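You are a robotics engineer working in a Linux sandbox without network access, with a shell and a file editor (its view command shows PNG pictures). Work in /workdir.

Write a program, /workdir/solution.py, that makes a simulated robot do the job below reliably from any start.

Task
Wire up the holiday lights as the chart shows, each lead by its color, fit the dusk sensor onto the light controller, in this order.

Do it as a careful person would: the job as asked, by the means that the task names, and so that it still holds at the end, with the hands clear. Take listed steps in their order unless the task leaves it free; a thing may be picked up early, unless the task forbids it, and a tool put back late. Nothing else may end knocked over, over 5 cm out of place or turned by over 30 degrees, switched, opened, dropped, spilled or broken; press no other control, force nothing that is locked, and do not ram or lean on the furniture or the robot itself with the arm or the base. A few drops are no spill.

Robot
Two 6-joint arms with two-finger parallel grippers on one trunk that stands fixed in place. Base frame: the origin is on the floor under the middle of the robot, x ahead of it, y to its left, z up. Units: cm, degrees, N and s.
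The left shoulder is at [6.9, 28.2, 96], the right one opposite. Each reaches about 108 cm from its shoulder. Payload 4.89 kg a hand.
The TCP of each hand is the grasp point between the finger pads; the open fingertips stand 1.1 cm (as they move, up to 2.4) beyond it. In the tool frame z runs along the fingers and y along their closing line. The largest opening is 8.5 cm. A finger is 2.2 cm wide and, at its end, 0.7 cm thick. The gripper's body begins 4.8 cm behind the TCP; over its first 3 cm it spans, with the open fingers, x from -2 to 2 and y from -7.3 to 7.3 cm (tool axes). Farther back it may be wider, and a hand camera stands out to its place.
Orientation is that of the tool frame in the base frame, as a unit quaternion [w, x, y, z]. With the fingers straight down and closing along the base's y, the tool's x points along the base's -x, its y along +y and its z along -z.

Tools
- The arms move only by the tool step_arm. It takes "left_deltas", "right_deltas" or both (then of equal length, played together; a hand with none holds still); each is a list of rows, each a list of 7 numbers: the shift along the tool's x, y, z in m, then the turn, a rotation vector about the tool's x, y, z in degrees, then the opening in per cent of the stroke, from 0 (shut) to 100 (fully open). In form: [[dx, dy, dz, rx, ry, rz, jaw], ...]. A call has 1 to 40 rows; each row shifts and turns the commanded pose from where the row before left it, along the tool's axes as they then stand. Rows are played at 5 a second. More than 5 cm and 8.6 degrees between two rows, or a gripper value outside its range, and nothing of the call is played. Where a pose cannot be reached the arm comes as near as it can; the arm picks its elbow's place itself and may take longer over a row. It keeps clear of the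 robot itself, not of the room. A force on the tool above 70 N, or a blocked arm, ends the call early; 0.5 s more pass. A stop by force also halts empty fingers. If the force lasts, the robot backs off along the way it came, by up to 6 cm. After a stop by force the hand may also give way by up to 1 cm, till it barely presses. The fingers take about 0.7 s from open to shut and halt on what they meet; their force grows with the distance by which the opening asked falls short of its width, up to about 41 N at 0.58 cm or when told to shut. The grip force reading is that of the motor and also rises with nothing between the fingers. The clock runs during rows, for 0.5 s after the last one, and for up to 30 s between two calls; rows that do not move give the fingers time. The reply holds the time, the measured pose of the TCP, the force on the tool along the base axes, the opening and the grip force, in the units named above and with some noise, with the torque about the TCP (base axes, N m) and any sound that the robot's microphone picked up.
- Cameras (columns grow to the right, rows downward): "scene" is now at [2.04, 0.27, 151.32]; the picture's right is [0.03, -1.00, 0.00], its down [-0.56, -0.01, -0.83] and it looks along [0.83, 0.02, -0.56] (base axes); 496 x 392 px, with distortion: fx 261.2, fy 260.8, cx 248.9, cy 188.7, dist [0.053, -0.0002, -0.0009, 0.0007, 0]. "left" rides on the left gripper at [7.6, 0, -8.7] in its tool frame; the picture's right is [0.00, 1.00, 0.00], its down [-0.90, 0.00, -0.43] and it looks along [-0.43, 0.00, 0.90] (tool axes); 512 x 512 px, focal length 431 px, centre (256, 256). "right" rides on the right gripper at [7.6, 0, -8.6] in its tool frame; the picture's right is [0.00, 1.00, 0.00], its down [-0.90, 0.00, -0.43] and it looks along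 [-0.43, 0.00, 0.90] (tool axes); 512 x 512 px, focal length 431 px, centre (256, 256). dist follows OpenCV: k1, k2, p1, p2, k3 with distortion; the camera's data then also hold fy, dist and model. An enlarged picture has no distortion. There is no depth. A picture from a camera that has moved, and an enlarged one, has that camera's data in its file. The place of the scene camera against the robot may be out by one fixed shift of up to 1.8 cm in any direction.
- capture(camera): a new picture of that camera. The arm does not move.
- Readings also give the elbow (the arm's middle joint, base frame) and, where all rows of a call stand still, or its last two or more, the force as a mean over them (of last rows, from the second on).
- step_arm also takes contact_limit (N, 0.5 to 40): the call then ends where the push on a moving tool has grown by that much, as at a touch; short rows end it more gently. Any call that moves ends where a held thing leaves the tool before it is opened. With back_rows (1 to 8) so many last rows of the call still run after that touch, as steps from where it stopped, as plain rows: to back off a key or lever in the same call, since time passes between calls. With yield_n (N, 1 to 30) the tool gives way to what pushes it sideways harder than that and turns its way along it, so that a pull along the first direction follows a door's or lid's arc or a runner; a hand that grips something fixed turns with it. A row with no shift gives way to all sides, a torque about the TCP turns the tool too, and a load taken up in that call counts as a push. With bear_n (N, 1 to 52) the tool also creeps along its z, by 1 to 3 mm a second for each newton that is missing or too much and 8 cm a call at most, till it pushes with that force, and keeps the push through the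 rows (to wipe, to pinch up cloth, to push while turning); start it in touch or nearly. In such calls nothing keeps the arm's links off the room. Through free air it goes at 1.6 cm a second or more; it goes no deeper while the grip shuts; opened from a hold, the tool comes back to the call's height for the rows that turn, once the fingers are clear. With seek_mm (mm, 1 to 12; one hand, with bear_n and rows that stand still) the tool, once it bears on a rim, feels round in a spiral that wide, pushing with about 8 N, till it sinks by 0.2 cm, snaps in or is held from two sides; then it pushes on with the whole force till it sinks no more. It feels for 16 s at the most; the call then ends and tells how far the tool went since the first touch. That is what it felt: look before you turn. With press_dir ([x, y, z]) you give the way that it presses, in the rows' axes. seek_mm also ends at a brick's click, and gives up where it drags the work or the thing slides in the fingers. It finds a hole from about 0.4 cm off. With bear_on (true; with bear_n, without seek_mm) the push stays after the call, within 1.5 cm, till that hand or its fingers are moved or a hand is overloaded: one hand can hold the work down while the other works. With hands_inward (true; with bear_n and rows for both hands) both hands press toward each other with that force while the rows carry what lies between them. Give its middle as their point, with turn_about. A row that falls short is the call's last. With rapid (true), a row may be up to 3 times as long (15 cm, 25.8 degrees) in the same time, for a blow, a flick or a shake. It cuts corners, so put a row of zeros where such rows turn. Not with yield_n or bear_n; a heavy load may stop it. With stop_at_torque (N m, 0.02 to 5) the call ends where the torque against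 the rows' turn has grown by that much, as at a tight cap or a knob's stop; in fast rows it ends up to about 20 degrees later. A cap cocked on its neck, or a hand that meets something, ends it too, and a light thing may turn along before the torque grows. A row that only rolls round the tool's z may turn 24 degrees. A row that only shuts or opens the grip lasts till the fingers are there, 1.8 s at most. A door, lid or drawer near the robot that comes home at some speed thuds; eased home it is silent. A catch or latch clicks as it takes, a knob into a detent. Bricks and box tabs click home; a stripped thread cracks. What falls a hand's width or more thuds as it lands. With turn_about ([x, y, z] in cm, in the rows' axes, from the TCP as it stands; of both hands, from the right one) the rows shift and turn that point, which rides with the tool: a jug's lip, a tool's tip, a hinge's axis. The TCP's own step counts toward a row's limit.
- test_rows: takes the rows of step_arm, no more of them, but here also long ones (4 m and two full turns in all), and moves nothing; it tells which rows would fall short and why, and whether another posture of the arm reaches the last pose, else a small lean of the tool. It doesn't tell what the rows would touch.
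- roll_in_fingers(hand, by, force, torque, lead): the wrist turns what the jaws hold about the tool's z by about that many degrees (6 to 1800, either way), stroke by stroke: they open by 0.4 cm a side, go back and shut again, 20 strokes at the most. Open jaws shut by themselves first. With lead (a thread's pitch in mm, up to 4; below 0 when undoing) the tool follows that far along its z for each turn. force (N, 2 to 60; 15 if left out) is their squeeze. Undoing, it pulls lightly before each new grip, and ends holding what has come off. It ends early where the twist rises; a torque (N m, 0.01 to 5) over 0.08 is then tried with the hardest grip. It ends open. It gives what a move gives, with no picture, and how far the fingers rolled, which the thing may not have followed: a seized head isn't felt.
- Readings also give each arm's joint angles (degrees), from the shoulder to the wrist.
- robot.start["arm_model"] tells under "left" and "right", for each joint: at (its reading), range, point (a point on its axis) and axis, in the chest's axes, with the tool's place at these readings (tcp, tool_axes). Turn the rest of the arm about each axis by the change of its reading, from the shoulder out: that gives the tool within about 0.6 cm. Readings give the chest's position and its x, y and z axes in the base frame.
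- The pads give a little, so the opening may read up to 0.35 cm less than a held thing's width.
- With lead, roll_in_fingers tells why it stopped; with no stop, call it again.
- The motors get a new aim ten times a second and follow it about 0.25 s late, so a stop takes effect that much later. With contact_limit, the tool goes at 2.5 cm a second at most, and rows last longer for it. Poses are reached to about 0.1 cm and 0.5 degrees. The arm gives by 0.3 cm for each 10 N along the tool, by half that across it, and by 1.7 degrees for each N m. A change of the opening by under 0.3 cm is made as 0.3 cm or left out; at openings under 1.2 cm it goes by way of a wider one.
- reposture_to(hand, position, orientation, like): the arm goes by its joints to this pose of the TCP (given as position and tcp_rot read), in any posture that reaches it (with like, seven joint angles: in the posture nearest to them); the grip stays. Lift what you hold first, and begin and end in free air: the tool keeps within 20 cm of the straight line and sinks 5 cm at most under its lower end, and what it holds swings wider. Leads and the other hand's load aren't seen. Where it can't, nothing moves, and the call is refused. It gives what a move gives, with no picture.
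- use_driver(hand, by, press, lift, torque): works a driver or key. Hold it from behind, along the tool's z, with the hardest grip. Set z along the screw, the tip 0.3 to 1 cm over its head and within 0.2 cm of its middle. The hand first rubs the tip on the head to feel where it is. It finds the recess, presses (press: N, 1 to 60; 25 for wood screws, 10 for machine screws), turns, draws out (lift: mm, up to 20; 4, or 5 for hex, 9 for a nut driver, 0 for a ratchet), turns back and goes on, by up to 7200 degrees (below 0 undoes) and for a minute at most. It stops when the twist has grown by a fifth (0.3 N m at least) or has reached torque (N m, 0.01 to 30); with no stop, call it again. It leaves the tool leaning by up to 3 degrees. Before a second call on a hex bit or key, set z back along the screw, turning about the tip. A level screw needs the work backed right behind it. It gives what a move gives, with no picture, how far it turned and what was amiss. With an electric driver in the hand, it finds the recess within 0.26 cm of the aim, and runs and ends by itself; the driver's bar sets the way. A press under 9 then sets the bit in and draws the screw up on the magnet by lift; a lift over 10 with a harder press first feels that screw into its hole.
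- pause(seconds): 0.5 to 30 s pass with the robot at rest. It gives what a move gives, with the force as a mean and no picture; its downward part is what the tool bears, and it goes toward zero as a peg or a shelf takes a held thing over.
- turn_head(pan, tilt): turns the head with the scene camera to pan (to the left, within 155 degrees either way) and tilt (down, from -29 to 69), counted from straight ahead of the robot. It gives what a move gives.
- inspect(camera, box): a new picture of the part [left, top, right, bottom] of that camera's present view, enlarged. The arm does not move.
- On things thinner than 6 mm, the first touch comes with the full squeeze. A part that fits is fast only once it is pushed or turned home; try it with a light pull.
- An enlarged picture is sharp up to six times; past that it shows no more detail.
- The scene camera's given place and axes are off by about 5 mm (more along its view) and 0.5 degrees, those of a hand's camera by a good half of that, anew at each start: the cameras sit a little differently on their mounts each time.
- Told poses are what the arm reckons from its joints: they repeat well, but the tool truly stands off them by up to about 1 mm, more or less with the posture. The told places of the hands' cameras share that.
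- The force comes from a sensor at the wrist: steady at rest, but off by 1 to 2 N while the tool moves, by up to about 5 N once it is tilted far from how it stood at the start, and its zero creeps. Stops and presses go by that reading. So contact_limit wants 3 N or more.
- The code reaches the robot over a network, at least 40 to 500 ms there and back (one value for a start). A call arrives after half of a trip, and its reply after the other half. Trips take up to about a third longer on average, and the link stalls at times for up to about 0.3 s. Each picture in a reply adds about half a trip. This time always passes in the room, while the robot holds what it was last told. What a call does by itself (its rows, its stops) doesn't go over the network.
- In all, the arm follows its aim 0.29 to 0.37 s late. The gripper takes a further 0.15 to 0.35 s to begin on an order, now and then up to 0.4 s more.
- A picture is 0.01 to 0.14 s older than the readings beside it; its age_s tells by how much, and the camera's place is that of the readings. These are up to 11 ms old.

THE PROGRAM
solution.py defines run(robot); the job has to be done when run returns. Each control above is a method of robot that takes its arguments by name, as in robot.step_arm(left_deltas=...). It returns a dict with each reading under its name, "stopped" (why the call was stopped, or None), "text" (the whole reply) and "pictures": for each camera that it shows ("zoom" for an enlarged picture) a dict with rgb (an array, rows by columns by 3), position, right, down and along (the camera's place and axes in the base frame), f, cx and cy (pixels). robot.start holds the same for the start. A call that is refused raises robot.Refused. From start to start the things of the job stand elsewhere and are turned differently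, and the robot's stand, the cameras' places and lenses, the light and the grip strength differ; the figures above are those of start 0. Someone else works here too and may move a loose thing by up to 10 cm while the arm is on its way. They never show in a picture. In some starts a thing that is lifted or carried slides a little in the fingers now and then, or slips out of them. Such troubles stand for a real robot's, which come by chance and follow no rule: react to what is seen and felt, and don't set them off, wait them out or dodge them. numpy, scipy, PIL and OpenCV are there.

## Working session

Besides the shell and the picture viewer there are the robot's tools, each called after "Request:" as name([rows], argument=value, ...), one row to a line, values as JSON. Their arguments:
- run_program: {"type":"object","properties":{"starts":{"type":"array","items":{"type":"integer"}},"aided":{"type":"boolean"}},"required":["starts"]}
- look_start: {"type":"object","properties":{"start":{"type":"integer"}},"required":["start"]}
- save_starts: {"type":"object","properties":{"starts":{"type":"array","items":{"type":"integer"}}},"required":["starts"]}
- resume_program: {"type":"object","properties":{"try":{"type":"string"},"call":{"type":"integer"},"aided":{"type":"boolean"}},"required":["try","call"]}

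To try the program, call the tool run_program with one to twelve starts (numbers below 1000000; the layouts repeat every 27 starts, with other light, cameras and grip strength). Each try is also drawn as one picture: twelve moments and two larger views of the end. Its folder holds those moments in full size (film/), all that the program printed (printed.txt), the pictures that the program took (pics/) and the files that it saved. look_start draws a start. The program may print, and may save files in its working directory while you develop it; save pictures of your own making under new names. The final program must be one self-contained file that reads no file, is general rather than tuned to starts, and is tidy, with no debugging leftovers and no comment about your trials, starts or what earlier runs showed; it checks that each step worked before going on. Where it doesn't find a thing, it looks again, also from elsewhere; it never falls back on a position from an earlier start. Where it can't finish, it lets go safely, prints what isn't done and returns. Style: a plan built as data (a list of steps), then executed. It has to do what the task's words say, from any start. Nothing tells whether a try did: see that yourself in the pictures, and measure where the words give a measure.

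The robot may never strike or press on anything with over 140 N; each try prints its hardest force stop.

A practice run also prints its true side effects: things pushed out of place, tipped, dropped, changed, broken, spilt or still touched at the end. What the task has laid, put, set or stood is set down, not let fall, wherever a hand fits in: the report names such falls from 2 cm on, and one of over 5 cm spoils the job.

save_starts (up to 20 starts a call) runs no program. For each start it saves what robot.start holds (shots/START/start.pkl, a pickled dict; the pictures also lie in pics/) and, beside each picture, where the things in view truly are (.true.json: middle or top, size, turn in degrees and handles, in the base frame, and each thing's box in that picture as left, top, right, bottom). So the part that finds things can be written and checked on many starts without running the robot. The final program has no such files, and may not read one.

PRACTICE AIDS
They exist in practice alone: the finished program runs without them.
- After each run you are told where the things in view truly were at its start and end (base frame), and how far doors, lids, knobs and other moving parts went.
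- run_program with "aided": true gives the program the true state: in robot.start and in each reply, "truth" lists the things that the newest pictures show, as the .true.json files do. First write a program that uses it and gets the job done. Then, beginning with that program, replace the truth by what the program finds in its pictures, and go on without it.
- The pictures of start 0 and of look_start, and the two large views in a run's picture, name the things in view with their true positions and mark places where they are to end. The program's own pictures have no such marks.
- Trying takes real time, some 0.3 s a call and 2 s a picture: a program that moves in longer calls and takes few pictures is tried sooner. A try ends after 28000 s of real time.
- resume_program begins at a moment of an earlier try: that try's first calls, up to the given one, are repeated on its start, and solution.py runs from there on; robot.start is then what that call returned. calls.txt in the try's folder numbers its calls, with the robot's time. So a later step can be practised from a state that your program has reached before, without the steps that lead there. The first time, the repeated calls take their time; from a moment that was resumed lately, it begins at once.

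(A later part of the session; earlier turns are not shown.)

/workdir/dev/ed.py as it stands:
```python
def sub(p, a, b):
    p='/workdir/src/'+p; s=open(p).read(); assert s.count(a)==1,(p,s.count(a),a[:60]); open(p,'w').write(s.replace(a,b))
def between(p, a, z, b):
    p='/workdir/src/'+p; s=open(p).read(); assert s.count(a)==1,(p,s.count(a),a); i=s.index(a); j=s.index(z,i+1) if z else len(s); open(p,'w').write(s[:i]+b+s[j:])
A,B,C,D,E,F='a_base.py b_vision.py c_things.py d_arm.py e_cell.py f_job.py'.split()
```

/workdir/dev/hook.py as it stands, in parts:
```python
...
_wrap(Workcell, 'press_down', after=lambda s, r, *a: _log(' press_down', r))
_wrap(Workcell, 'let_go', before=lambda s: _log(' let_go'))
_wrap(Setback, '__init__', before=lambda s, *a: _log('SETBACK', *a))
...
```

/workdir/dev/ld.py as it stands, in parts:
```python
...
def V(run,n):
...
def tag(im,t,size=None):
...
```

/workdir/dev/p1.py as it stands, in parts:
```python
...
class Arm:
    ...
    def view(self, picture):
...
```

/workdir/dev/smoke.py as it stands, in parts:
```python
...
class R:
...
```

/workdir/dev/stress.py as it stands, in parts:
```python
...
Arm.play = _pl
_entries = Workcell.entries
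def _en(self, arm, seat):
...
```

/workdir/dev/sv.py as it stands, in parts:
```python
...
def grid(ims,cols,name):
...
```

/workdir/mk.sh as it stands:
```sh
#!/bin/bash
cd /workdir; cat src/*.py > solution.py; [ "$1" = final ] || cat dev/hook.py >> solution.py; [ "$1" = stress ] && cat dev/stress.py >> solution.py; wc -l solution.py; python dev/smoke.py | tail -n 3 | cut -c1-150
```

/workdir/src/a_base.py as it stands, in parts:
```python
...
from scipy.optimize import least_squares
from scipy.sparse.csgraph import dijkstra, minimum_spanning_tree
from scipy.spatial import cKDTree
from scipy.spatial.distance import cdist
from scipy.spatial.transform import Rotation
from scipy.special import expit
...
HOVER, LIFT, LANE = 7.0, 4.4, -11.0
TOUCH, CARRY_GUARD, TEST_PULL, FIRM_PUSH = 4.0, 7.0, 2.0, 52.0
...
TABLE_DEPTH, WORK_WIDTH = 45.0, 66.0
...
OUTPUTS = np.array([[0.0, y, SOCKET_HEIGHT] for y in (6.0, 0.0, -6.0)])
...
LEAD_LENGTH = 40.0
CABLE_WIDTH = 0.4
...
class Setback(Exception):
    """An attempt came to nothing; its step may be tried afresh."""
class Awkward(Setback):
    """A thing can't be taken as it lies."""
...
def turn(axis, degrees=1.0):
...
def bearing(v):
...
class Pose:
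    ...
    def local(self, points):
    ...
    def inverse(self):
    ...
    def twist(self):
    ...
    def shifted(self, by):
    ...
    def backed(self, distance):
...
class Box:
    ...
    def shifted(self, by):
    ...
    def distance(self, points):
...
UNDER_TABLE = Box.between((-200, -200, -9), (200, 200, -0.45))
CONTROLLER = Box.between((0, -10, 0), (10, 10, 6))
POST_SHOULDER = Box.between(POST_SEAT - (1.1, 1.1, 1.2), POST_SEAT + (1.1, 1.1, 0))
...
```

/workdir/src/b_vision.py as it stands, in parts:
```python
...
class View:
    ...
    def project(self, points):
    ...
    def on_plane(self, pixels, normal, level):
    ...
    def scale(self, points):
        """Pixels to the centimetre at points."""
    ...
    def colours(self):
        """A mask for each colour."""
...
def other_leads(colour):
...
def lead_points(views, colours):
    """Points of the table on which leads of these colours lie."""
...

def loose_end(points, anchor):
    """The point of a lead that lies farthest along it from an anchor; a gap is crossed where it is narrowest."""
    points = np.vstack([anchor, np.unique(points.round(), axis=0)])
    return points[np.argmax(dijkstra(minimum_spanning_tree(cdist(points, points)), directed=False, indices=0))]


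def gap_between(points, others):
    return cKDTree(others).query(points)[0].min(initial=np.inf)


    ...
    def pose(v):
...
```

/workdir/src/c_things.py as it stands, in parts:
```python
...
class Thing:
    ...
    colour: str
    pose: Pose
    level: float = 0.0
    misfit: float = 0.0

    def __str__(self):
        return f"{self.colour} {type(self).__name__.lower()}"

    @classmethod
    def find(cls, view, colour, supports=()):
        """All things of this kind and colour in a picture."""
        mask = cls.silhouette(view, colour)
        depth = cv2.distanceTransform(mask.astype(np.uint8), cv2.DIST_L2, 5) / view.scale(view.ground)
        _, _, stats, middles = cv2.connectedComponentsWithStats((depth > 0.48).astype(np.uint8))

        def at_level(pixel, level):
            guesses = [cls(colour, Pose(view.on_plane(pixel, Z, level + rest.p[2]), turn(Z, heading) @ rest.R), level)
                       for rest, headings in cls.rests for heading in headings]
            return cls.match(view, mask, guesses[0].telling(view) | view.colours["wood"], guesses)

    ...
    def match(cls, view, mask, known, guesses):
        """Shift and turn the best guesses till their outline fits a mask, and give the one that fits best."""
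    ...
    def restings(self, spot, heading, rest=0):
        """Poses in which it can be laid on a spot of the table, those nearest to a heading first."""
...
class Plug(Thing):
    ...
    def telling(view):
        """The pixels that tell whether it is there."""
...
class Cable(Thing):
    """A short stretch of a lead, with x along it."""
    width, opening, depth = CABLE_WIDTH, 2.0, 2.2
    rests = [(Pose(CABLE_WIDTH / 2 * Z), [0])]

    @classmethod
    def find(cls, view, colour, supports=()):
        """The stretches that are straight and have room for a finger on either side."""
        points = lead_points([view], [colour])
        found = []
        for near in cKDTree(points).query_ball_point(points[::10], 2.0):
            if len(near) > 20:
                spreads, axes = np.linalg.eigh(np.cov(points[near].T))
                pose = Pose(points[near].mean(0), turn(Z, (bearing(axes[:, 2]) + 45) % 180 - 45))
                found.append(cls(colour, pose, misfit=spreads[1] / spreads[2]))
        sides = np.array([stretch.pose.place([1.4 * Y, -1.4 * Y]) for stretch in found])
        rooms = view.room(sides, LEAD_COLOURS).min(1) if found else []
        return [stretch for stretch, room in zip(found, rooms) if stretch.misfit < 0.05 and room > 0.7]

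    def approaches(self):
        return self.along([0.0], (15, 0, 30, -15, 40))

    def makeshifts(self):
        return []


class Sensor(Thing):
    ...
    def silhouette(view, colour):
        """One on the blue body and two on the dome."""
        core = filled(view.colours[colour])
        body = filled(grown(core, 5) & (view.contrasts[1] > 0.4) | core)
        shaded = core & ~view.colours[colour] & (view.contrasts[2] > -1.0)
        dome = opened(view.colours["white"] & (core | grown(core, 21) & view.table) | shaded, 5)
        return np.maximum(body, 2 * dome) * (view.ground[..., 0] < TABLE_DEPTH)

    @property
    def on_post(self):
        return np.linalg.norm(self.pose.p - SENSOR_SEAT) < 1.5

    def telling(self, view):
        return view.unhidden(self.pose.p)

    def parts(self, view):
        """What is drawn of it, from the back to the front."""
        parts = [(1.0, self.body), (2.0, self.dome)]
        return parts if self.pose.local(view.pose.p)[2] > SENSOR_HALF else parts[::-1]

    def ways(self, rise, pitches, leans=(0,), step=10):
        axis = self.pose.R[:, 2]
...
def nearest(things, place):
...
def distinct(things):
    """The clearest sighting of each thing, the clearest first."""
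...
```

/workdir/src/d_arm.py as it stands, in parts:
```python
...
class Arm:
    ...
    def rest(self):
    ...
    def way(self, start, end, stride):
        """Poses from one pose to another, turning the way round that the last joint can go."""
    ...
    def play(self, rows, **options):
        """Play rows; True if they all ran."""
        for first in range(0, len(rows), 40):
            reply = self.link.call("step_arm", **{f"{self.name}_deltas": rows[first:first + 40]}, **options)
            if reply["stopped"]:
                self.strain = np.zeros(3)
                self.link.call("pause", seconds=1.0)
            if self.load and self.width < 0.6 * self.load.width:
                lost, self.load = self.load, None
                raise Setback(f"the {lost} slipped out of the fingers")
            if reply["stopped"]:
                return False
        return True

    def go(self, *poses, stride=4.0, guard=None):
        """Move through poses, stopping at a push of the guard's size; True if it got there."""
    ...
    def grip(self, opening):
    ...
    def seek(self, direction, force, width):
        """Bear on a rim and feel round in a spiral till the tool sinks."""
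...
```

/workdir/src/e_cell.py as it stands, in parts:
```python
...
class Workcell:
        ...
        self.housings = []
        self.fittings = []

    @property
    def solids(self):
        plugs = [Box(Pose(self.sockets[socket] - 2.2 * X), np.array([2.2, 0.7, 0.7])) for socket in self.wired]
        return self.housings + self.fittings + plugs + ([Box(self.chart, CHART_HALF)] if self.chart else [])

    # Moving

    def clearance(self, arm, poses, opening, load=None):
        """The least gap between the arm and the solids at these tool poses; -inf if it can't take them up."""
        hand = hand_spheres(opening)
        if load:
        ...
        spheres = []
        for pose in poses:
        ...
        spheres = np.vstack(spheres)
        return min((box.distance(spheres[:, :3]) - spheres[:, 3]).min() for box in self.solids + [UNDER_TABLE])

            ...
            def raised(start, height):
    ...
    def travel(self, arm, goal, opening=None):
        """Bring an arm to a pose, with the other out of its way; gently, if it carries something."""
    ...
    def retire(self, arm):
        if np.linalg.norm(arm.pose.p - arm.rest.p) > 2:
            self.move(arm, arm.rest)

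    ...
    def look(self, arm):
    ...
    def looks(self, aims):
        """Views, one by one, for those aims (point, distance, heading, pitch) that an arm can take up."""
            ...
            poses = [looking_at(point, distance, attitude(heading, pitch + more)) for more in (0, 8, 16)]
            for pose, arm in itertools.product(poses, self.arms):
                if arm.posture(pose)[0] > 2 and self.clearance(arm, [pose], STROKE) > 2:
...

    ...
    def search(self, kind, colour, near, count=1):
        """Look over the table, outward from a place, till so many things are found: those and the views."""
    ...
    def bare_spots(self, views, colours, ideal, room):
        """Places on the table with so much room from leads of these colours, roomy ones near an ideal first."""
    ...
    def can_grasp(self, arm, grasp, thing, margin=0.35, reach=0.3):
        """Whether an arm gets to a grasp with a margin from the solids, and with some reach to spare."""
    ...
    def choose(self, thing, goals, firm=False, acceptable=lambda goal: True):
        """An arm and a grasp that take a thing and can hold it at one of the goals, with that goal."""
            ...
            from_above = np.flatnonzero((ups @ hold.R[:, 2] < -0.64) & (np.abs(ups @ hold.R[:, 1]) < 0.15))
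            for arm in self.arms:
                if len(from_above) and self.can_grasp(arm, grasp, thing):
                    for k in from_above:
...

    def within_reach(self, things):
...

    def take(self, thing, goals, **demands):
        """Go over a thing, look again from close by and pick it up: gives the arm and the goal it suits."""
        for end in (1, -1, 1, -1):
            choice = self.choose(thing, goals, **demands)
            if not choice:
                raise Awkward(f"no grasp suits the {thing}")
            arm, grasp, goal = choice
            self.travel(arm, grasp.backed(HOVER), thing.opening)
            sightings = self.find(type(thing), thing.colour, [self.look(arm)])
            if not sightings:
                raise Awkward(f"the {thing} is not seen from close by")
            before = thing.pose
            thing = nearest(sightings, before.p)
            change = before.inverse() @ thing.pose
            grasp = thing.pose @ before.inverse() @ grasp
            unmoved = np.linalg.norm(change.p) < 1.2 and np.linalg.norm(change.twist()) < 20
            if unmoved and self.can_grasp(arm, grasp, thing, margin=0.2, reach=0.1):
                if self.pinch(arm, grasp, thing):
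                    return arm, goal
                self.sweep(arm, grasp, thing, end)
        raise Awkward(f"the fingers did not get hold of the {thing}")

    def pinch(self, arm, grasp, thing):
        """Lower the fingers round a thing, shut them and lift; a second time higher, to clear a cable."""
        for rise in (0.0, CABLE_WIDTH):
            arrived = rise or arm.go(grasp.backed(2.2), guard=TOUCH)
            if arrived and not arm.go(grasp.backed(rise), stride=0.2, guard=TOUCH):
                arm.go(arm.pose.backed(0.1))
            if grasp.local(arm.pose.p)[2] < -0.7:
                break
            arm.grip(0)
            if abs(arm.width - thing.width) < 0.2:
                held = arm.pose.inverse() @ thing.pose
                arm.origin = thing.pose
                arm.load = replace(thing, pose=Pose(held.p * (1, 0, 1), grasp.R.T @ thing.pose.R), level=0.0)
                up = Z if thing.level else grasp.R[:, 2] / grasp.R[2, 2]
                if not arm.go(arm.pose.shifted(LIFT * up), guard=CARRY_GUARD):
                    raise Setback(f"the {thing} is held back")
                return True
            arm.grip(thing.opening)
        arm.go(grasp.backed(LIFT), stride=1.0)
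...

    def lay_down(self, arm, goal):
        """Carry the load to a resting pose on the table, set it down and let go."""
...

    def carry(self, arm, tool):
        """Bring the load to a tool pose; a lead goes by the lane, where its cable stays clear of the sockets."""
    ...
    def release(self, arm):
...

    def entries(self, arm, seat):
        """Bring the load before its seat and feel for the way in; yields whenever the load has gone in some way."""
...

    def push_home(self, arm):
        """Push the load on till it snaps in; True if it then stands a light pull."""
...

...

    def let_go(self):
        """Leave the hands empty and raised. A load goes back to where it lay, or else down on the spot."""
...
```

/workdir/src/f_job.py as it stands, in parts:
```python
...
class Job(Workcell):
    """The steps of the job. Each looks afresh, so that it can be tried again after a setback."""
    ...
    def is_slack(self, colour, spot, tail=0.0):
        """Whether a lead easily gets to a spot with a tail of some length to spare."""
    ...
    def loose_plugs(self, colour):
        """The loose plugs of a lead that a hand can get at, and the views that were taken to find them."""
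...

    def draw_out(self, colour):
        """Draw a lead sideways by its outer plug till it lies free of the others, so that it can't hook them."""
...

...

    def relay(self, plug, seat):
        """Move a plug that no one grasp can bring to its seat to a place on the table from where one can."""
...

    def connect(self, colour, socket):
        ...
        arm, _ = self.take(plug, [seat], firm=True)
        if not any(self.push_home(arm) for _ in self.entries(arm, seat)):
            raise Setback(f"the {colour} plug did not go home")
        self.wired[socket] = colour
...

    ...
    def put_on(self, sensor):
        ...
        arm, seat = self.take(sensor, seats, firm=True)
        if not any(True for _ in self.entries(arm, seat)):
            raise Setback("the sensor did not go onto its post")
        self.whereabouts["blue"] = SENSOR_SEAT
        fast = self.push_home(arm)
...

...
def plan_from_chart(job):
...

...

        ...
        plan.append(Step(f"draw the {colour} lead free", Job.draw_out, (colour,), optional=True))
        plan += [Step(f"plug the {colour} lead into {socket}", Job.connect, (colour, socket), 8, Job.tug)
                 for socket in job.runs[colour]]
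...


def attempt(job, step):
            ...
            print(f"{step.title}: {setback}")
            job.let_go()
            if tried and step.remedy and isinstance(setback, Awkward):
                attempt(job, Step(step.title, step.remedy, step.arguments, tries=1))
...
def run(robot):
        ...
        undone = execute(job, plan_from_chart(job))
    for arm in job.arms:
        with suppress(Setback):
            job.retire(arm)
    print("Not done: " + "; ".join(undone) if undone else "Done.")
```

View /workdir/pics/a.png

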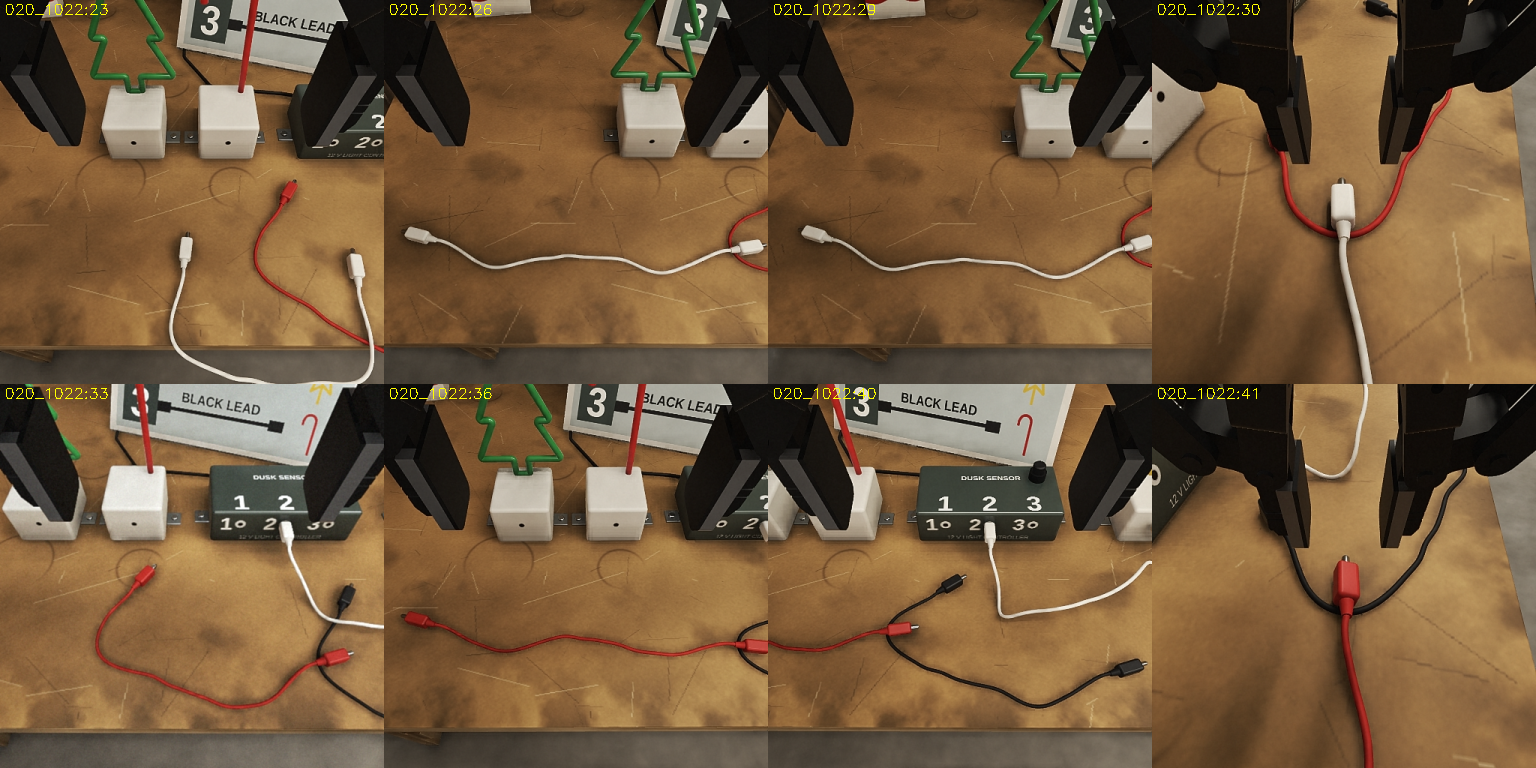

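```bash
cd /workdir/dev && cat > /tmp/e3.py <<'EOF'
from ed import *
sub(A,'''from scipy.sparse.csgraph import dijkstra, minimum_spanning_tree
from scipy.spatial import cKDTree
from scipy.spatial.distance import cdist
''','''from scipy.spatial import cKDTree
''')
between(B,'def loose_end','def gap_between','')
# every resting pose is fitted
between(C,'        def at_level(pixel, level):','    @classmethod\n    def match','''        def fitted(pixel, level, rest, headings):
            place = view.on_plane(pixel, Z, level + rest.p[2])
            guesses = [cls(colour, Pose(place, turn(Z, heading) @ rest.R), level) for heading in headings]
            return cls.match(view, mask, guesses[0].telling(view) | view.colours["wood"], guesses)

        found = []
        for pixel in middles[1:][np.argsort(-stats[1:, cv2.CC_STAT_AREA])][:6]:
            under = [box.top for box in supports if box.distance(view.on_plane(pixel, Z, box.top + 1.4)) < 1.6]
            usual, *others = (fitted(pixel, level, *rest) for level in [0.0] + under for rest in cls.rests)
            found.append(min([usual, *others], key=lambda thing: thing.misfit + 0.06 * (thing is not usual)))
        return distinct(thing for thing in found if thing.misfit < cls.worst_misfit)

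''')
sub(C,'''    """A short stretch of a lead, with x along it."""
    width, opening, depth = CABLE_WIDTH, 2.0, 2.2''','''    """A short stretch of a lead, with x along it. The pads sink in by half its width."""
    width, opening, depth = CABLE_WIDTH / 2, 2.0, 2.2''')
# take / pinch without sweep
between(E,'    def take(self','    def lay_down','''    def take(self, thing, goals, **demands):
        """Go over a thing, look again from close by and pick it up: gives the arm and the goal it suits."""
        for _ in range(4):
            choice = self.choose(thing, goals, **demands)
            if not choice:
                raise Awkward(f"no grasp suits the {thing}")
            arm, grasp, goal = choice
            self.travel(arm, grasp.backed(HOVER), thing.opening)
            sightings = self.find(type(thing), thing.colour, [self.look(arm)])
            if not sightings:
                raise Awkward(f"the {thing} is not seen from close by")
            before = thing.pose
            thing = nearest(sightings, before.p)
            change = before.inverse() @ thing.pose
            grasp = thing.pose @ before.inverse() @ grasp
            unmoved = np.linalg.norm(change.p) < 1.2 and np.linalg.norm(change.twist()) < 20
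            if unmoved and self.can_grasp(arm, grasp, thing, margin=0.2, reach=0.1):
                self.pinch(arm, grasp, thing)
                return arm, goal
        raise Awkward(f"the {thing} is seen elsewhere each time")

    def pinch(self, arm, grasp, thing):
        """Lower the fingers round a thing, shut them and lift; a second time higher, to clear a cable."""
        for rise in (0.0, CABLE_WIDTH):
            arrived = rise or arm.go(grasp.backed(2.2), guard=TOUCH)
            if arrived and not arm.go(grasp.backed(rise), stride=0.2, guard=TOUCH):
                arm.go(arm.pose.backed(0.1))
            if grasp.local(arm.pose.p)[2] < -0.7:
                break
            arm.grip(0)
            if abs(arm.width - thing.width) < min(0.2, 0.6 * thing.width):
                held = arm.pose.inverse() @ thing.pose
                arm.origin = thing.pose
                arm.load = replace(thing, pose=Pose(held.p * (1, 0, 1), grasp.R.T @ thing.pose.R), level=0.0)
                up = Z if thing.level else grasp.R[:, 2] / grasp.R[2, 2]
                if not arm.go(arm.pose.shifted(LIFT * up), guard=CARRY_GUARD):
                    raise Setback(f"the {thing} is held back")
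                return
            arm.grip(thing.opening)
        raise Awkward(f"the fingers did not get hold of the {thing}")

''')
sub(D,'self.width < 0.6 * self.load.width','self.width < 0.4 * self.load.width')
# one push per grasp
between(E,'    def entries','    def push_home','''    def enter(self, arm, seat):
        """Bring the load before its seat and feel for the way in, till it has gone in some way."""
        fit = arm.load.fit
        tool = seat @ arm.load.pose.inverse()
        sideways = tool.R[:, 1] * np.sign(tool.R[1, 1])
        self.carry(arm, tool.shifted(-(fit.length + 2) * fit.inward))
        for a, b in fit.offsets:
            mouth = tool.shifted(a * sideways + b * np.cross(fit.inward, sideways) - fit.length * fit.inward)
            arm.go(mouth.shifted(-0.8 * fit.inward), stride=0.3, guard=CARRY_GUARD)
            arm.tare, self.link.heard = arm.force, ""
            depths = (-0.3,) if fit.spiral else (-0.4, fit.length + 1)
            arm.go(*(mouth.shifted(depth * fit.inward) for depth in depths), stride=0.12, guard=fit.probe)
            if fit.spiral:
                arm.seek(fit.inward, fit.probe, fit.spiral)
            depth = (arm.pose.p - mouth.p) @ fit.inward
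            if "snap" in self.link.heard or depth > fit.entry:
                return
            arm.go(arm.pose.shifted(-(depth + 0.8) * fit.inward), stride=0.3)
        raise Setback(f"the {arm.load} did not find its way in")

''')
sub(F,'''        if not any(self.push_home(arm) for _ in self.entries(arm, seat)):
''','''        self.enter(arm, seat)
        if not self.push_home(arm):
            arm.go(arm.pose.shifted(-2.5 * X), stride=0.3)
''')
sub(F,'''        if not any(True for _ in self.entries(arm, seat)):
            raise Setback("the sensor did not go onto its post")
''','''        self.enter(arm, seat)
''')
# two hands
sub(E,'''    # Moving
''','''    @property
    def free_arms(self):
        return [arm for arm in self.arms if not arm.load]

    # Moving
''')
sub(E,'''        return min((box.distance(spheres[:, :3]) - spheres[:, 3]).min() for box in self.solids + [UNDER_TABLE])''',
'''        holders = [ARM_ROOM.shifted(other.pose.p) for other in self.arms if other.load and other is not arm]
        return min((box.distance(spheres[:, :3]) - spheres[:, 3]).min() for box in [*self.solids, *holders, UNDER_TABLE])''')
sub(A,'''CONTROLLER = Box''','''ARM_ROOM = Box.between((-70, -16, -10), (15, 16, 60))
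CONTROLLER = Box''')
sub(E,'''        if np.linalg.norm(arm.pose.p - arm.rest.p) > 2:''','''        if not arm.load and np.linalg.norm(arm.pose.p - arm.rest.p) > 2:''')
sub(E,'itertools.product(poses, self.arms)','itertools.product(poses, self.free_arms)')
sub(E,'''            for arm in self.arms:
                if len(from_above)''','''            for arm in self.free_arms:
                if len(from_above)''')
between(E,'    def let_go',None,'''    def let_go(self, arm):
        """Leave a hand empty and raised. Its load goes back to where it lay, or else down on the spot."""
        with suppress(Setback):
            if arm.load:
                self.lay_down(arm, arm.origin)
        with suppress(Setback):
            if arm.load:
                height = arm.pose.place(arm.load.pose.p)[2]
                arm.go(arm.pose.shifted(-height * Z), stride=0.25, guard=TOUCH)
                self.release(arm)
        with suppress(Setback):
            if arm.opening < Cable.opening:
                arm.grip(Plug.opening)
            if arm.pose.p[2] < HOVER:
                arm.go(arm.pose.backed(HOVER), stride=1.0)


''')
sub(F,'''            job.let_go()
''','''            for arm in job.arms:
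                job.let_go(arm)
''')
between(F,'    def draw_out','    def relay','''    def take_outward(self, plugs, views, y):
        """Take a lead by its plug on the side of a y: gives the arm, and a resting pose out there."""
        if not plugs:
            raise Awkward("no plug of the lead lies within reach")
        side, ideal = np.sign(y), np.array([LANE - 2, y, 0])
        plug = max(plugs, key=lambda plug: side * plug.pose.p[1])
        views = views + list(self.looks([(np.clip(ideal, -58, 58), 44, 0, 8)]))
        spots = self.bare_spots(views, other_leads(plug.colour), ideal, 3.0)
        self.arms.sort(key=lambda arm: arm.side != side)
        arm, goal = self.take(plug, [pose for spot in spots[:10] for pose in plug.restings(spot, 75 * side)[:7]])
        self.whereabouts[plug.colour] = goal.p - side * LEAD_LENGTH / 2 * Y
        return arm, goal

    def draw_out(self, colour):
        """If a lead touches others, draw it out sideways, so that it doesn't pull them into a heap later."""
        plugs, views = self.loose_plugs(colour)
        own, others = lead_points(views, [colour]), np.vstack([lead_points(views, other_leads(colour)), OUTPUTS[1]])
        if not len(own) or len(plugs) == 2 and gap_between(own, others) > 2.5:
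            return
        middle = (own[:, 1].min() + own[:, 1].max()) / 2
        side = np.sign(middle - np.mean(others[:, 1]))
        y = side * min(np.max(side * others[:, 1]) + 6 + LEAD_LENGTH, WORK_WIDTH)
        if side * (y - middle) > LEAD_LENGTH / 2 + 3:
            self.lay_down(*self.take_outward(plugs, views, y))

    def part(self, colour, other, side):
        """Part two leads that are twisted together: one hand holds the first while the other draws the second."""
        y = side * (LEAD_LENGTH + 6)
        holder, goal = self.take_outward(*self.loose_plugs(colour), y)
        self.carry(holder, goal.shifted(LIFT * Z) @ holder.load.pose.inverse())
        self.lay_down(*self.take_outward(*self.loose_plugs(other), -y))
        self.lay_down(holder, goal)

    def tug(self, colour, views, end, y):
        """Drag a lead by the cable near one end onto the open table, toward a y."""
        stretches = self.within_reach(distinct(self.find(Cable, colour, views)))
        if not stretches:
            raise Setback(f"no stretch of the {colour} lead lies free")
        stretch = nearest(stretches, end)
        tail = np.linalg.norm(stretch.pose.p - end)
        ideal = np.array([LANE + 4 * np.sign(LANE - end[0]), y, 0])
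        views = views + list(self.looks([(ideal, 46, 0, 8)]))
        spots = [spot for spot in self.bare_spots(views, other_leads(colour), ideal, 2.0)
                 if np.linalg.norm(spot - end) > tail + 8 and self.is_slack(colour, spot, tail)]
        heading = bearing(stretch.pose.R[:, 0])
        self.lay_down(*self.take(stretch, [pose for spot in spots[:20] for pose in stretch.restings(spot, heading)]))
        self.whereabouts[colour] = ideal

    def free_up(self, colour, socket):
        """Change how the plug for a socket lies, where it is caught, out of sight or out of reach."""
        place, tethers = self.sockets[socket], self.tethers(colour)
        anchor = tethers[0] if tethers else place
        plugs, views = self.search(Plug, colour, self.whereabouts[colour], 2 - len(tethers))
        ends = sorted((plug.pose.p for plug in plugs), key=lambda end: np.linalg.norm(end - place))
        ends += sorted(lead_points(views, [colour]), key=lambda point: -np.linalg.norm(point - anchor))
        if not ends:
            raise Setback(f"the {colour} lead is not seen")
        caught = [other for other in other_leads(colour)
                  if not self.tethers(other) and gap_between(ends[:1], lead_points(views, [other])) < 5]
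        if caught and len(plugs) == 2:
            self.part(colour, caught[0], np.sign(ends[1][1] - ends[0][1]))
        else:
            self.tug(colour, views, ends[0], np.clip(place[1], anchor[1] - 15, anchor[1] + 15))

''')
sub(F,'8, Job.tug)','8, Job.free_up)')
EOF
PYTHONPATH=. python /tmp/e3.py; cd ..; sed -i "s/_wrap(Job, 'tug'.*/_wrap(Job, 'tug', before=lambda s, c, v, *a: _log(' tug', c, *a))/; s/_wrap(Workcell, 'sweep'.*/_wrap(Job, 'part', before=lambda s, *a: _log('SETBACK part', *a))/; s/before=lambda s: _log(' let_go')/before=lambda s, a: _log(' let_go')/" dev/hook.py; sed -i 's/Workcell.entries/Workcell.enter/' dev/stress.py; ./mk.sh; sed -i 's/^grid.*//; /^    [tsa]=\|^    for im\|^        for part\|^        ims/d; s/^Thing.match=.*//; s/Sensor.find(v,.blue.,\[CONTROLLER,POST_SHOULDER\])/print([(t.pose.p.round(2),t.pose.R[2,2].round(),round(t.misfit,2)) for t in &])/' /tmp/t8.py; python /tmp/t8.py; cat /tmp/t6.py; python /tmp/t6.py '018*' | tail -30
```

```text
1562 solution.py
undefined set() unused set()
Not done: calibrate the left hand; calibrate the right hand; survey the bench; m
020_start1031 50
[(array([ 12.15, -12.15,   1.4 ]), np.float64(1.0), np.float64(0.35))]
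020_start1039 54
[(array([14.03, -1.97,  1.4 ]), np.float64(1.0), np.float64(0.31))]
020_start1039 56
[(array([14.04, -2.01,  1.4 ]), np.float64(1.0), np.float64(0.37))]
020_start1039 52
[(array([13.98, -2.06,  1.4 ]), np.float64(1.0), np.float64(0.31))]
import sys; sys.path.insert(0,'/workdir/dev')
from sens import *
for n,v,t in sensor_views(sys.argv[1]):
    f=Sensor.find(v,'blue',[CONTROLLER,POST_SHOULDER])
    print(n,f'{v.scale(t["c"]):.0f}',t['c'],t['tilt'],[( (s.pose.p-t['c']).round(2),round(s.misfit,2),round(s.pose.R[2,2]),round(bearing(s.pose.R[:,2]))) for s in f])
8_7:53 11 [  8.14 -41.98   1.38] 0 [(array([0.02, 0.  , 0.02]), np.float64(0.03), 1, 0)]
8_7:54 23 [  8.14 -41.98   1.38] 0 [(array([-0.03,  0.  ,  0.02]), np.float64(0.03), 1, 0)]
8_7:56 17 [ 7.04 -6.98  8.58] 0 [(array([-0.12, -0.02,  0.02]), np.float64(0.07), 1, 0)]
8_8:13 10 [ -4.65 -22.4    1.4 ] 0 [(array([-0.08, -0.03, -0.  ]), np.float64(0.04), 1, 0)]
8_8:14 10 [ -4.65 -22.4    1.4 ] 0 [(array([-0.03, -0.04, -0.  ]), np.float64(0.02), 1, 0)]
8_8:15 21 [ -4.65 -22.4    1.4 ] 0 [(array([ 0.02, -0.01, -0.  ]), np.float64(0.03), 1, 0)]
8_8:19 10 [ -4.66 -22.36   1.37] 0 [(array([-0.05, -0.02,  0.03]), np.float64(0.03), 1, 0)]
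8_8:20 10 [ -4.66 -22.36   1.37] 0 [(array([-0.03, -0.03,  0.03]), np.float64(0.03), 1, 0)]
8_8:21 10 [ -4.66 -22.36   1.37] 0 [(array([-0.05, -0.02,  0.03]), np.float64(0.02), 1, 0)]
8_8:22 23 [ -4.66 -22.36   1.37] 0 [(array([-0.05, -0.01,  0.03]), np.float64(0.03), 1, 0)]
8_8:46 9 [  6.54 -42.06   1.37] 0 [(array([-0.07,  0.  ,  0.03]), np.float64(0.03), 1, 0)]
8_8:48 21 [  6.54 -42.06   1.37] 0 [(array([-0.04,  0.01,  0.03]), np.float64(0.03), 1, 0)]
8_8:49 9 [  6.54 -42.06   1.37] 0 [(array([-0.08, -0.01,  0.03]), np.float64(0.03), 1, 0)]
8_8:50 9 [  6.54 -42.06   1.37] 0 [(array([-0.07, -0.  ,  0.03]), np.float64(0.03), 1, 0)]
8_8:53 9 [  6.54 -42.06   1.37] 0 [(array([-0.03,  0.01,  0.03]), np.float64(0.03), 1, 0)]
8_8:62 11 [  6.54 -42.06   1.37] 0 [(array([ 0.07, -0.01,  0.03]), np.float64(0.03), 1, 0)]
8_8:63 23 [  6.54 -42.06   1.37] 0 [(array([-0.04, -0.03,  0.03]), np.float64(0.03), 1, 0)]
8_8:65 16 [ 7.01 -6.97  8.6 ] 0 [(array([-0.02,  0.02, -0.  ]), np.float64(0.07), 1, 0)]
8_9:14 8 [ 10.95 -33.57   1.44] 0 [(array([-0.06,  0.07, -0.04]), np.float64(0.04), 1, 0)]
8_9:15 13 [ 10.95 -33.57   1.44] 0 [(array([-0.03,  0.12, -0.04]), np.float64(0.12), 1, 0)]
8_9:19 8 [ 11.   -33.54   1.37] 0 [(array([-0.05,  0.06,  0.03]), np.float64(0.03), 1, 0)]
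8_9:43 8 [ 10.95 -33.57   1.44] 0 [(array([ 0.  ,  0.07, -0.04]), np.float64(0.04), 1, 0)]
8_9:45 15 [ 11.   -33.54   1.37] 0 [(array([-0.06, -0.01,  0.03]), np.float64(0.02), 1, 0)]
8_9:46 8 [ 11.   -33.54   1.37] 0 [(array([-0.03,  0.03,  0.03]), np.float64(0.03), 1, 0)]
8_9:47 8 [ 11.   -33.54   1.37] 0 [(array([0.02, 0.02, 0.03]), np.float64(0.03), 1, 0)]
8_9:50 8 [ 11.   -33.54   1.37] 0 [(array([0.01, 0.04, 0.03]), np.float64(0.04), 1, 0)]
8_9:58 11 [ 10.95 -33.57   1.44] 0 [(array([-0.07,  0.1 , -0.04]), np.float64(0.02), 1, 0)]
8_9:59 11 [ 11.   -33.54   1.37] 0 [(array([0.02, 0.04, 0.03]), np.float64(0.02), 1, 0)]
8_9:60 23 [ 11.   -33.54   1.37] 0 [(array([0.02, 0.02, 0.03]), np.float64(0.03), 1, 0)]
8_9:62 17 [ 7.   -6.98  8.64] 0 [(array([-0.  ,  0.02, -0.04]), np.float64(0.06), 1, 0)]
```

Request:
run_program(starts=[1021,1048,1031,1039,1037])

```text
start 1021: the program ran to its end; ended at 1364 s after 535 calls; force stops 0; side effects: none; picture: runs/021_start1021/film.png
truly, at the start (base frame, cm): red lead middle [64.3, 10.0, 73.4]; red plug middle [67.4, 23.5, 73.7], turned -60.0 degrees; red plug middle [77.4, 6.2, 73.7], turned -59.0 degrees; white lead middle [65.0, 32.7, 73.7]; white plug middle [75.0, 42.3, 73.7], turned -93.0 degrees; white plug middle [73.8, 22.3, 73.7], turned -93.0 degrees; black lead middle [66.3, -8.6, 73.4]; black plug middle [77.5, -1.0, 73.8], turned -104.0 degrees; black plug middle [73.6, -20.2, 73.7], turned -101.0 degrees; light controller middle [88.0, 10.0, 77.2], turned -90.0 degrees; dusk sensor middle [86.2, -29.0, 74.4], turned 174.0 degrees
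truly, at the end (base frame, cm): red lead middle [67.3, 35.2, 73.4]; red plug middle [71.1, 53.8, 73.7], turned -31.0 degrees; white lead middle [73.4, -4.0, 75.8]; black lead middle [67.7, 10.3, 73.3]; black plug middle [75.9, 18.2, 73.8], turned -136.0 degrees; black plug middle [71.6, -7.9, 73.7], turned -142.0 degrees; light controller middle [88.0, 10.0, 77.2], turned -90.0 degrees
Not done: plug the red lead into output 1; plug the red lead into tree; plug the

start 1048: the program ran to its end; ended at 1336 s after 528 calls; force stops 0; side effects: none; picture: runs/021_start1048/film.png
truly, at the start (base frame, cm): red lead middle [64.3, 10.0, 73.4]; red plug middle [67.4, 23.5, 73.7], turned -60.0 degrees; red plug middle [77.4, 6.2, 73.7], turned -59.0 degrees; white lead middle [65.0, 32.7, 73.7]; white plug middle [75.0, 42.3, 73.7], turned -93.0 degrees; white plug middle [73.8, 22.3, 73.7], turned -93.0 degrees; black lead middle [66.3, -8.6, 73.4]; black plug middle [77.5, -1.0, 73.8], turned -104.0 degrees; black plug middle [73.6, -20.2, 73.7], turned -101.0 degrees; light controller middle [88.0, 10.0, 77.2], turned -90.0 degrees; dusk sensor middle [86.2, -29.0, 74.4], turned 174.0 degrees
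truly, at the end (base frame, cm): red lead middle [66.6, 35.6, 73.5]; red plug middle [70.4, 54.4, 73.7], turned -28.0 degrees; red plug middle [74.8, 20.8, 73.7], turned -97.0 degrees; white lead middle [74.9, -5.1, 75.2]; white plug middle [81.5, -13.1, 76.9], turned -89.0 degrees; white plug middle [81.4, 9.9, 76.8], turned -87.0 degrees; black lead middle [67.8, 10.2, 73.3]; black plug middle [74.3, 18.7, 73.8], turned -133.0 degrees; black plug middle [77.5, -3.4, 73.7], turned -112.0 degrees; light controller middle [88.0, 10.0, 77.2], turned -90.0 degrees
Not done: plug the red lead into output 1; plug the red lead into tree; plug the

start 1031: the program ran to its end; ended at 791 s after 303 calls; force stops 0; side effects: none; picture: runs/021_start1031/film.png
truly, at the start (base frame, cm): red lead middle [66.5, -5.6, 73.3]; red plug middle [73.1, 6.5, 73.7], turned -75.0 degrees; red plug middle [78.3, -12.8, 73.7], turned -75.0 degrees; white lead middle [65.2, 19.4, 73.3]; white plug middle [68.4, 32.8, 73.7], turned -60.0 degrees; white plug middle [78.5, 15.6, 73.7], turned -60.0 degrees; black lead middle [71.0, -28.3, 73.3]; black plug middle [79.4, -17.2, 73.7], turned -83.0 degrees; black plug middle [81.7, -37.1, 73.7], turned -83.0 degrees; light controller middle [88.0, 0.0, 77.2], turned -90.0 degrees; dusk sensor middle [95.1, -12.2, 74.4], turned -6.0 degrees
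truly, at the end (base frame, cm): red lead middle [73.7, 19.7, 75.2]; red plug middle [81.6, 33.5, 76.8], turned -90.0 degrees; red plug middle [81.6, 6.0, 76.8], turned -91.0 degrees; white lead middle [76.4, -14.9, 74.7]; white plug middle [81.5, -23.0, 76.8], turned -90.0 degrees; white plug middle [81.6, -0.1, 76.8], turned -89.0 degrees; black lead middle [74.7, 9.1, 74.7]; black plug middle [81.6, -6.0, 76.8], turned -91.0 degrees; black plug middle [81.6, 20.5, 76.8], turned -90.0 degrees; light controller middle [88.0, 0.0, 77.2], turned -90.0 degrees
Not done: fit the dusk sensor

start 1039: the program ran to its end; ended at 765 s after 300 calls; force stops 0; side effects: none; picture: runs/021_start1039/film.png
truly, at the start (base frame, cm): red lead middle [66.5, 8.8, 73.3]; red plug middle [73.1, 21.0, 73.7], turned -75.0 degrees; red plug middle [78.4, 1.7, 73.7], turned -74.0 degrees; white lead middle [58.0, 17.1, 72.9]; white plug middle [67.8, 26.7, 73.7], turned -92.0 degrees; white plug middle [67.1, 6.7, 73.7], turned -92.0 degrees; black lead middle [73.9, -29.3, 73.3]; black plug middle [77.4, -15.9, 73.7], turned -61.0 degrees; black plug middle [87.1, -33.4, 73.7], turned -61.0 degrees; light controller middle [88.0, 0.0, 77.2], turned -90.0 degrees
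truly, at the end (base frame, cm): red lead middle [73.7, 19.8, 75.0]; red plug middle [81.6, 33.5, 76.7], turned -90.0 degrees; white lead middle [74.1, -13.7, 75.2]; white plug middle [81.6, -23.0, 76.8], turned -91.0 degrees; white plug middle [81.5, 0.0, 76.8], turned -89.0 degrees; black lead middle [74.2, 9.0, 74.8]; light controller middle [88.0, 0.0, 77.2], turned -90.0 degrees
Done.

start 1037: the program ran to its end; ended at 756 s after 262 calls; force stops 0; side effects: none; picture: runs/021_start1037/film.png
truly, at the start (base frame, cm): red lead middle [65.0, 3.0, 73.3]; red plug middle [77.1, 9.7, 73.7], turned -107.0 degrees; red plug middle [71.1, -9.4, 73.7], turned -107.0 degrees; white lead middle [67.0, 32.9, 73.3]; white plug middle [73.9, 21.0, 73.7], turned -104.0 degrees; black lead middle [66.7, -20.2, 73.3]; black plug middle [78.6, -11.2, 73.7], turned -103.0 degrees; black plug middle [74.2, -30.7, 73.7], turned -103.0 degrees; light controller middle [88.0, 0.0, 77.2], turned -90.0 degrees
truly, at the end (base frame, cm): red lead middle [73.7, 19.8, 75.1]; white lead middle [78.1, -7.9, 77.7]; white plug middle [81.5, -22.9, 76.8], turned -93.0 degrees; black lead middle [74.4, 8.7, 74.9]; light controller middle [88.0, 0.0, 77.2], turned -90.0 degrees
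Done.
```

```bash
cd /workdir && python dev/sum.py 021 | cut -c1-160 | awk '/^021/{c=0} c++<7'; grep -v '    \. ' runs/021_start1031/log.txt | awk '/STEP fit the dusk/{c++} c==1||c==2' | cut -c1-120 | head -30; grep -v '    \. ' runs/021_start1021/log.txt | awk '/STEP plug the red/{c++} c==2' | cut -c1-120
```

```text
021_start1021 ^^ok1 ^ok1 ^
  !366 v34 red output 1: the fingers did not get hold of the red plug; + 
  !399 v37 red output 1: part red black 1.0; ^^
  !463 v43 red output 1: the right arm was stopped on its way; 
  !519 v45 red output 1: the fingers did not get hold of the red plug; 
  !527 v46 red output 1: part red black 1.0; ^^
  !608 v54 red output 1: the right arm was stopped on its way; 
021_start1031 ^ok1 ^ok1 ^^ok1 ^ok1 ^^ok1 ^ok1 
  !621 v50 fit dusk sensor: the fingers did not get hold of the blue sensor; + + + + + + +
021_start1037 ^ok1 ^ok1 ^^ok1 ^ok1 ^^ok1 ^ok1 ^ok1
021_start1039 ^^ok1 ^ok1 ^^ok1 ^ok1 ^^ok1 ^ok1 ^^ok1
021_start1048 ^^ok1 ^ok1 ^
  !356 v34 red output 1: the fingers did not get hold of the red plug; + 
  !388 v37 red output 1: part red black 1.0; ^^
  !451 v43 red output 1: the black plug slipped out of the fingers; 
  !492 v45 red output 1: the fingers did not get hold of the red plug; 
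  !500 v46 red output 1: part red black 1.0; ^^
  !580 v54 red output 1: the right arm was stopped on its way; 
[587] STEP fit the dusk sensor cpu16
[599]   look 47 right
[599]    found blue sensor [ 12.14 -12.11   1.4 ] hd-1 up1 mis0.09
[602]   look 48 right
[602]    found blue sensor [ 12.1  -12.11   1.4 ] hd0 up1 mis0.33
[606]   look 49 right
[606]    found blue sensor [ 12.11 -12.14   1.4 ] hd-1 up1 mis0.08
[606]  take blue sensor [ 12.11 -12.14   1.4 ] hd-1 up1 mis0.08
[612]   look 50 right
[612]    found blue sensor [ 12.11 -12.14   1.4 ] hd-3 up1 mis0.36
[621] SETBACK the fingers did not get hold of the blue sensor
[621] PRINT fit the dusk sensor: the fingers did not get hold of the blue sensor
[621]  let_go
[625]  let_go
[625] STEP fit the dusk sensor cpu18
[630]   look 51 right
[630]    found blue sensor [ 12.11 -12.1    1.4 ] hd-0 up1 mis0.06
[630]  take blue sensor [ 12.11 -12.1    1.4 ] hd-0 up1 mis0.06
[636]   look 52 right
[636]    found blue sensor [ 12.12 -12.16   1.4 ] hd-3 up1 mis0.35
[645] SETBACK the fingers did not get hold of the blue sensor
[645] PRINT fit the dusk sensor: the fingers did not get hold of the blue sensor
[645]  let_go
[647]  let_go
[368] STEP plug the red lead into output 1 cpu10
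[374]   look 35 left
[374]    found red plug [-12.69  44.44   0.7 ] hd73 up1 mis0.04
[374]    found red plug [-6.22  8.5   0.7 ] hd-32 up1 mis0.08
[374]  take red plug [-6.22  8.5   0.7 ] hd-32 up1 mis0.08
[381]   look 36 left
[381]    found red plug [-6.12  8.35  0.7 ] hd-32 up1 mis0.06
[391] SETBACK the fingers did not get hold of the red plug
[391] PRINT plug the red lead into output 1: the fingers did not get hold of the red plug
[391]  let_go
[394]  let_go
[399]   look 37 left
[399]    found red plug [-12.61  44.09   0.7 ] hd71 up1 mis0.04
[399]    found red plug [-6.01  8.39  0.7 ] hd-30 up1 mis0.07
[399] SETBACK part red black 1.0
[402]   look 38 left
[402]    found red plug [-12.62  44.1    0.7 ] hd72 up1 mis0.03
[402]    found red plug [-6.03  8.41  0.7 ] hd-30 up1 mis0.08
[406]   look 39 left
[406]  take red plug [-12.62  44.1    0.7 ] hd72 up1 mis0.03
[413]   look 40 left
[413]    found red plug [-12.56  44.07   0.7 ] hd73 up1 mis0.05
[426]  took left hold [-0.44 -0.    2.17] goal [-12.9  46.    0.7] 75
[432]   look 41 right
[432]    found black plug [-6.99  7.56  0.7 ] hd-55 up1 mis0.06
[432]    found black plug [-12.18 -17.99   0.7 ] hd-77 up1 mis0.09
[437]   look 42 right
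[437]  take black plug [-12.18 -17.99   0.7 ] hd-77 up1 mis0.09
[444]   look 43 right
[444]    found black plug [-12.31 -17.98   0.7 ] hd-72 up1 mis0.16
[459]  took right hold [-0.3  -0.    2.22] goal [-12.9 -46.    0.7] -75
[463] SETBACK the right arm was stopped on its way
[463] PRINT plug the red lead into output 1: the right arm was stopped on its way
[463]  let_go
[478]  let_go
```

```bash
cd /workdir && grep -A12 "look 43 " runs/021_start1021/log.txt | cut -c1-110; grep -A9 "look 43 " runs/021_start1048/log.txt | cut -c1-200|tail -4; grep -A6 "look 50 " runs/021_start1031/log.txt | cut -c1-110; python - <<'EOF'
import sys; sys.path.insert(0,'/workdir/dev')
from ld import *
ims=[]
for r,n,p,h in (('021_start1021',30,(-13,-7,0),9),('021_start1021',31,(-13,-7,0),9),('021_start1021',36,(-10,10,0),8),('021_start1021',44,(-10,10,0),12),('021_start1021',45,None,0),('021_start1048',45,None,0)):
    v=V(r,n)
    if p is None: im=v.rgb
    else:
        c=v.project(np.array(p,float)); s=int(2*h*v.scale(np.array(p,float))); im=cv2.resize(cv2.getRectSubPix(v.rgb,(s,s),tuple(c)),(512,512),interpolation=cv2.INTER_CUBIC)
    ims.append(tag(im,f'{r}:{n}'))
grid(ims,3,'a')
EOF
```

```text
[444]   look 43 right
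[444]    found black plug [-12.31 -17.98   0.7 ] hd-72 up1 mis0.16
[449]     . r 3 [-12.73 -16.64   4.82] hd-73 tilt15 F [-0.4  0.3  0.8] w 2.88  
[453]     . r 12 [-12.6  -17.17   2.68] hd-73 tilt15 F [-0.3  0.1  1.4] w 2.88  
[455]     . r 4 [-12.58 -17.15   2.77] hd-72 tilt15 F [0.6 1.3 3.1] w 1.43  
[459]     . r 3 [-12.94 -16.06   7.16] hd-72 tilt15 F [-0.4  0.2  0.1] w 1.43  
[459]  took right hold [-0.3  -0.    2.22] goal [-12.9 -46.    0.7] -75
[462]     . r 16 [-12.8  -19.72   7.21] hd-72 tilt15 F [1.8 4.4 0.1] w 1.68  STOP stopped in row 3 (right hand
[463] SETBACK the right arm was stopped on its way
[463] PRINT plug the red lead into output 1: the right arm was stopped on its way
[463]  let_go
[466]     . r 3 [-12.59 -17.12   7.25] hd-73 tilt15 F [-2.8  0.4  0.5] w 1.48  
[469]     . r 2 [-12.64 -17.21   3.96] hd-73 tilt15 F [-2.2  0.6  1.3] w 1.48  
[446]  took right hold [-0.42 -0.    2.18] goal [-12.9 -46.    0.7] -75
[449]     . r 16 [-13.07 -19.24   7.06] hd-73 tilt15 F [-0.8 -0.6  0.8] w 0.0  STOP stopped in row 3 (right hand): the force on the tool changed by as much as was asked; the commanded pose now lies on
[451] SETBACK the black plug slipped out of the fingers
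[451] PRINT plug the red lead into output 1: the black plug slipped out of the fingers
[612]   look 50 right
[612]    found blue sensor [ 12.11 -12.14   1.4 ] hd-3 up1 mis0.36
[617]     . r 3 [ 11.46 -11.53   5.  ] hd-41 tilt15 F [ 0.4 -0.6 -0.4] w 4.64  
[621]     . r 13 [ 11.79 -11.68   3.69] hd-43 tilt15 F [ 0.2  0.1 -0.2] w 4.64  
[621] SETBACK the fingers did not get hold of the blue sensor
[621] PRINT fit the dusk sensor: the fingers did not get hold of the blue sensor
[621]  let_go
```

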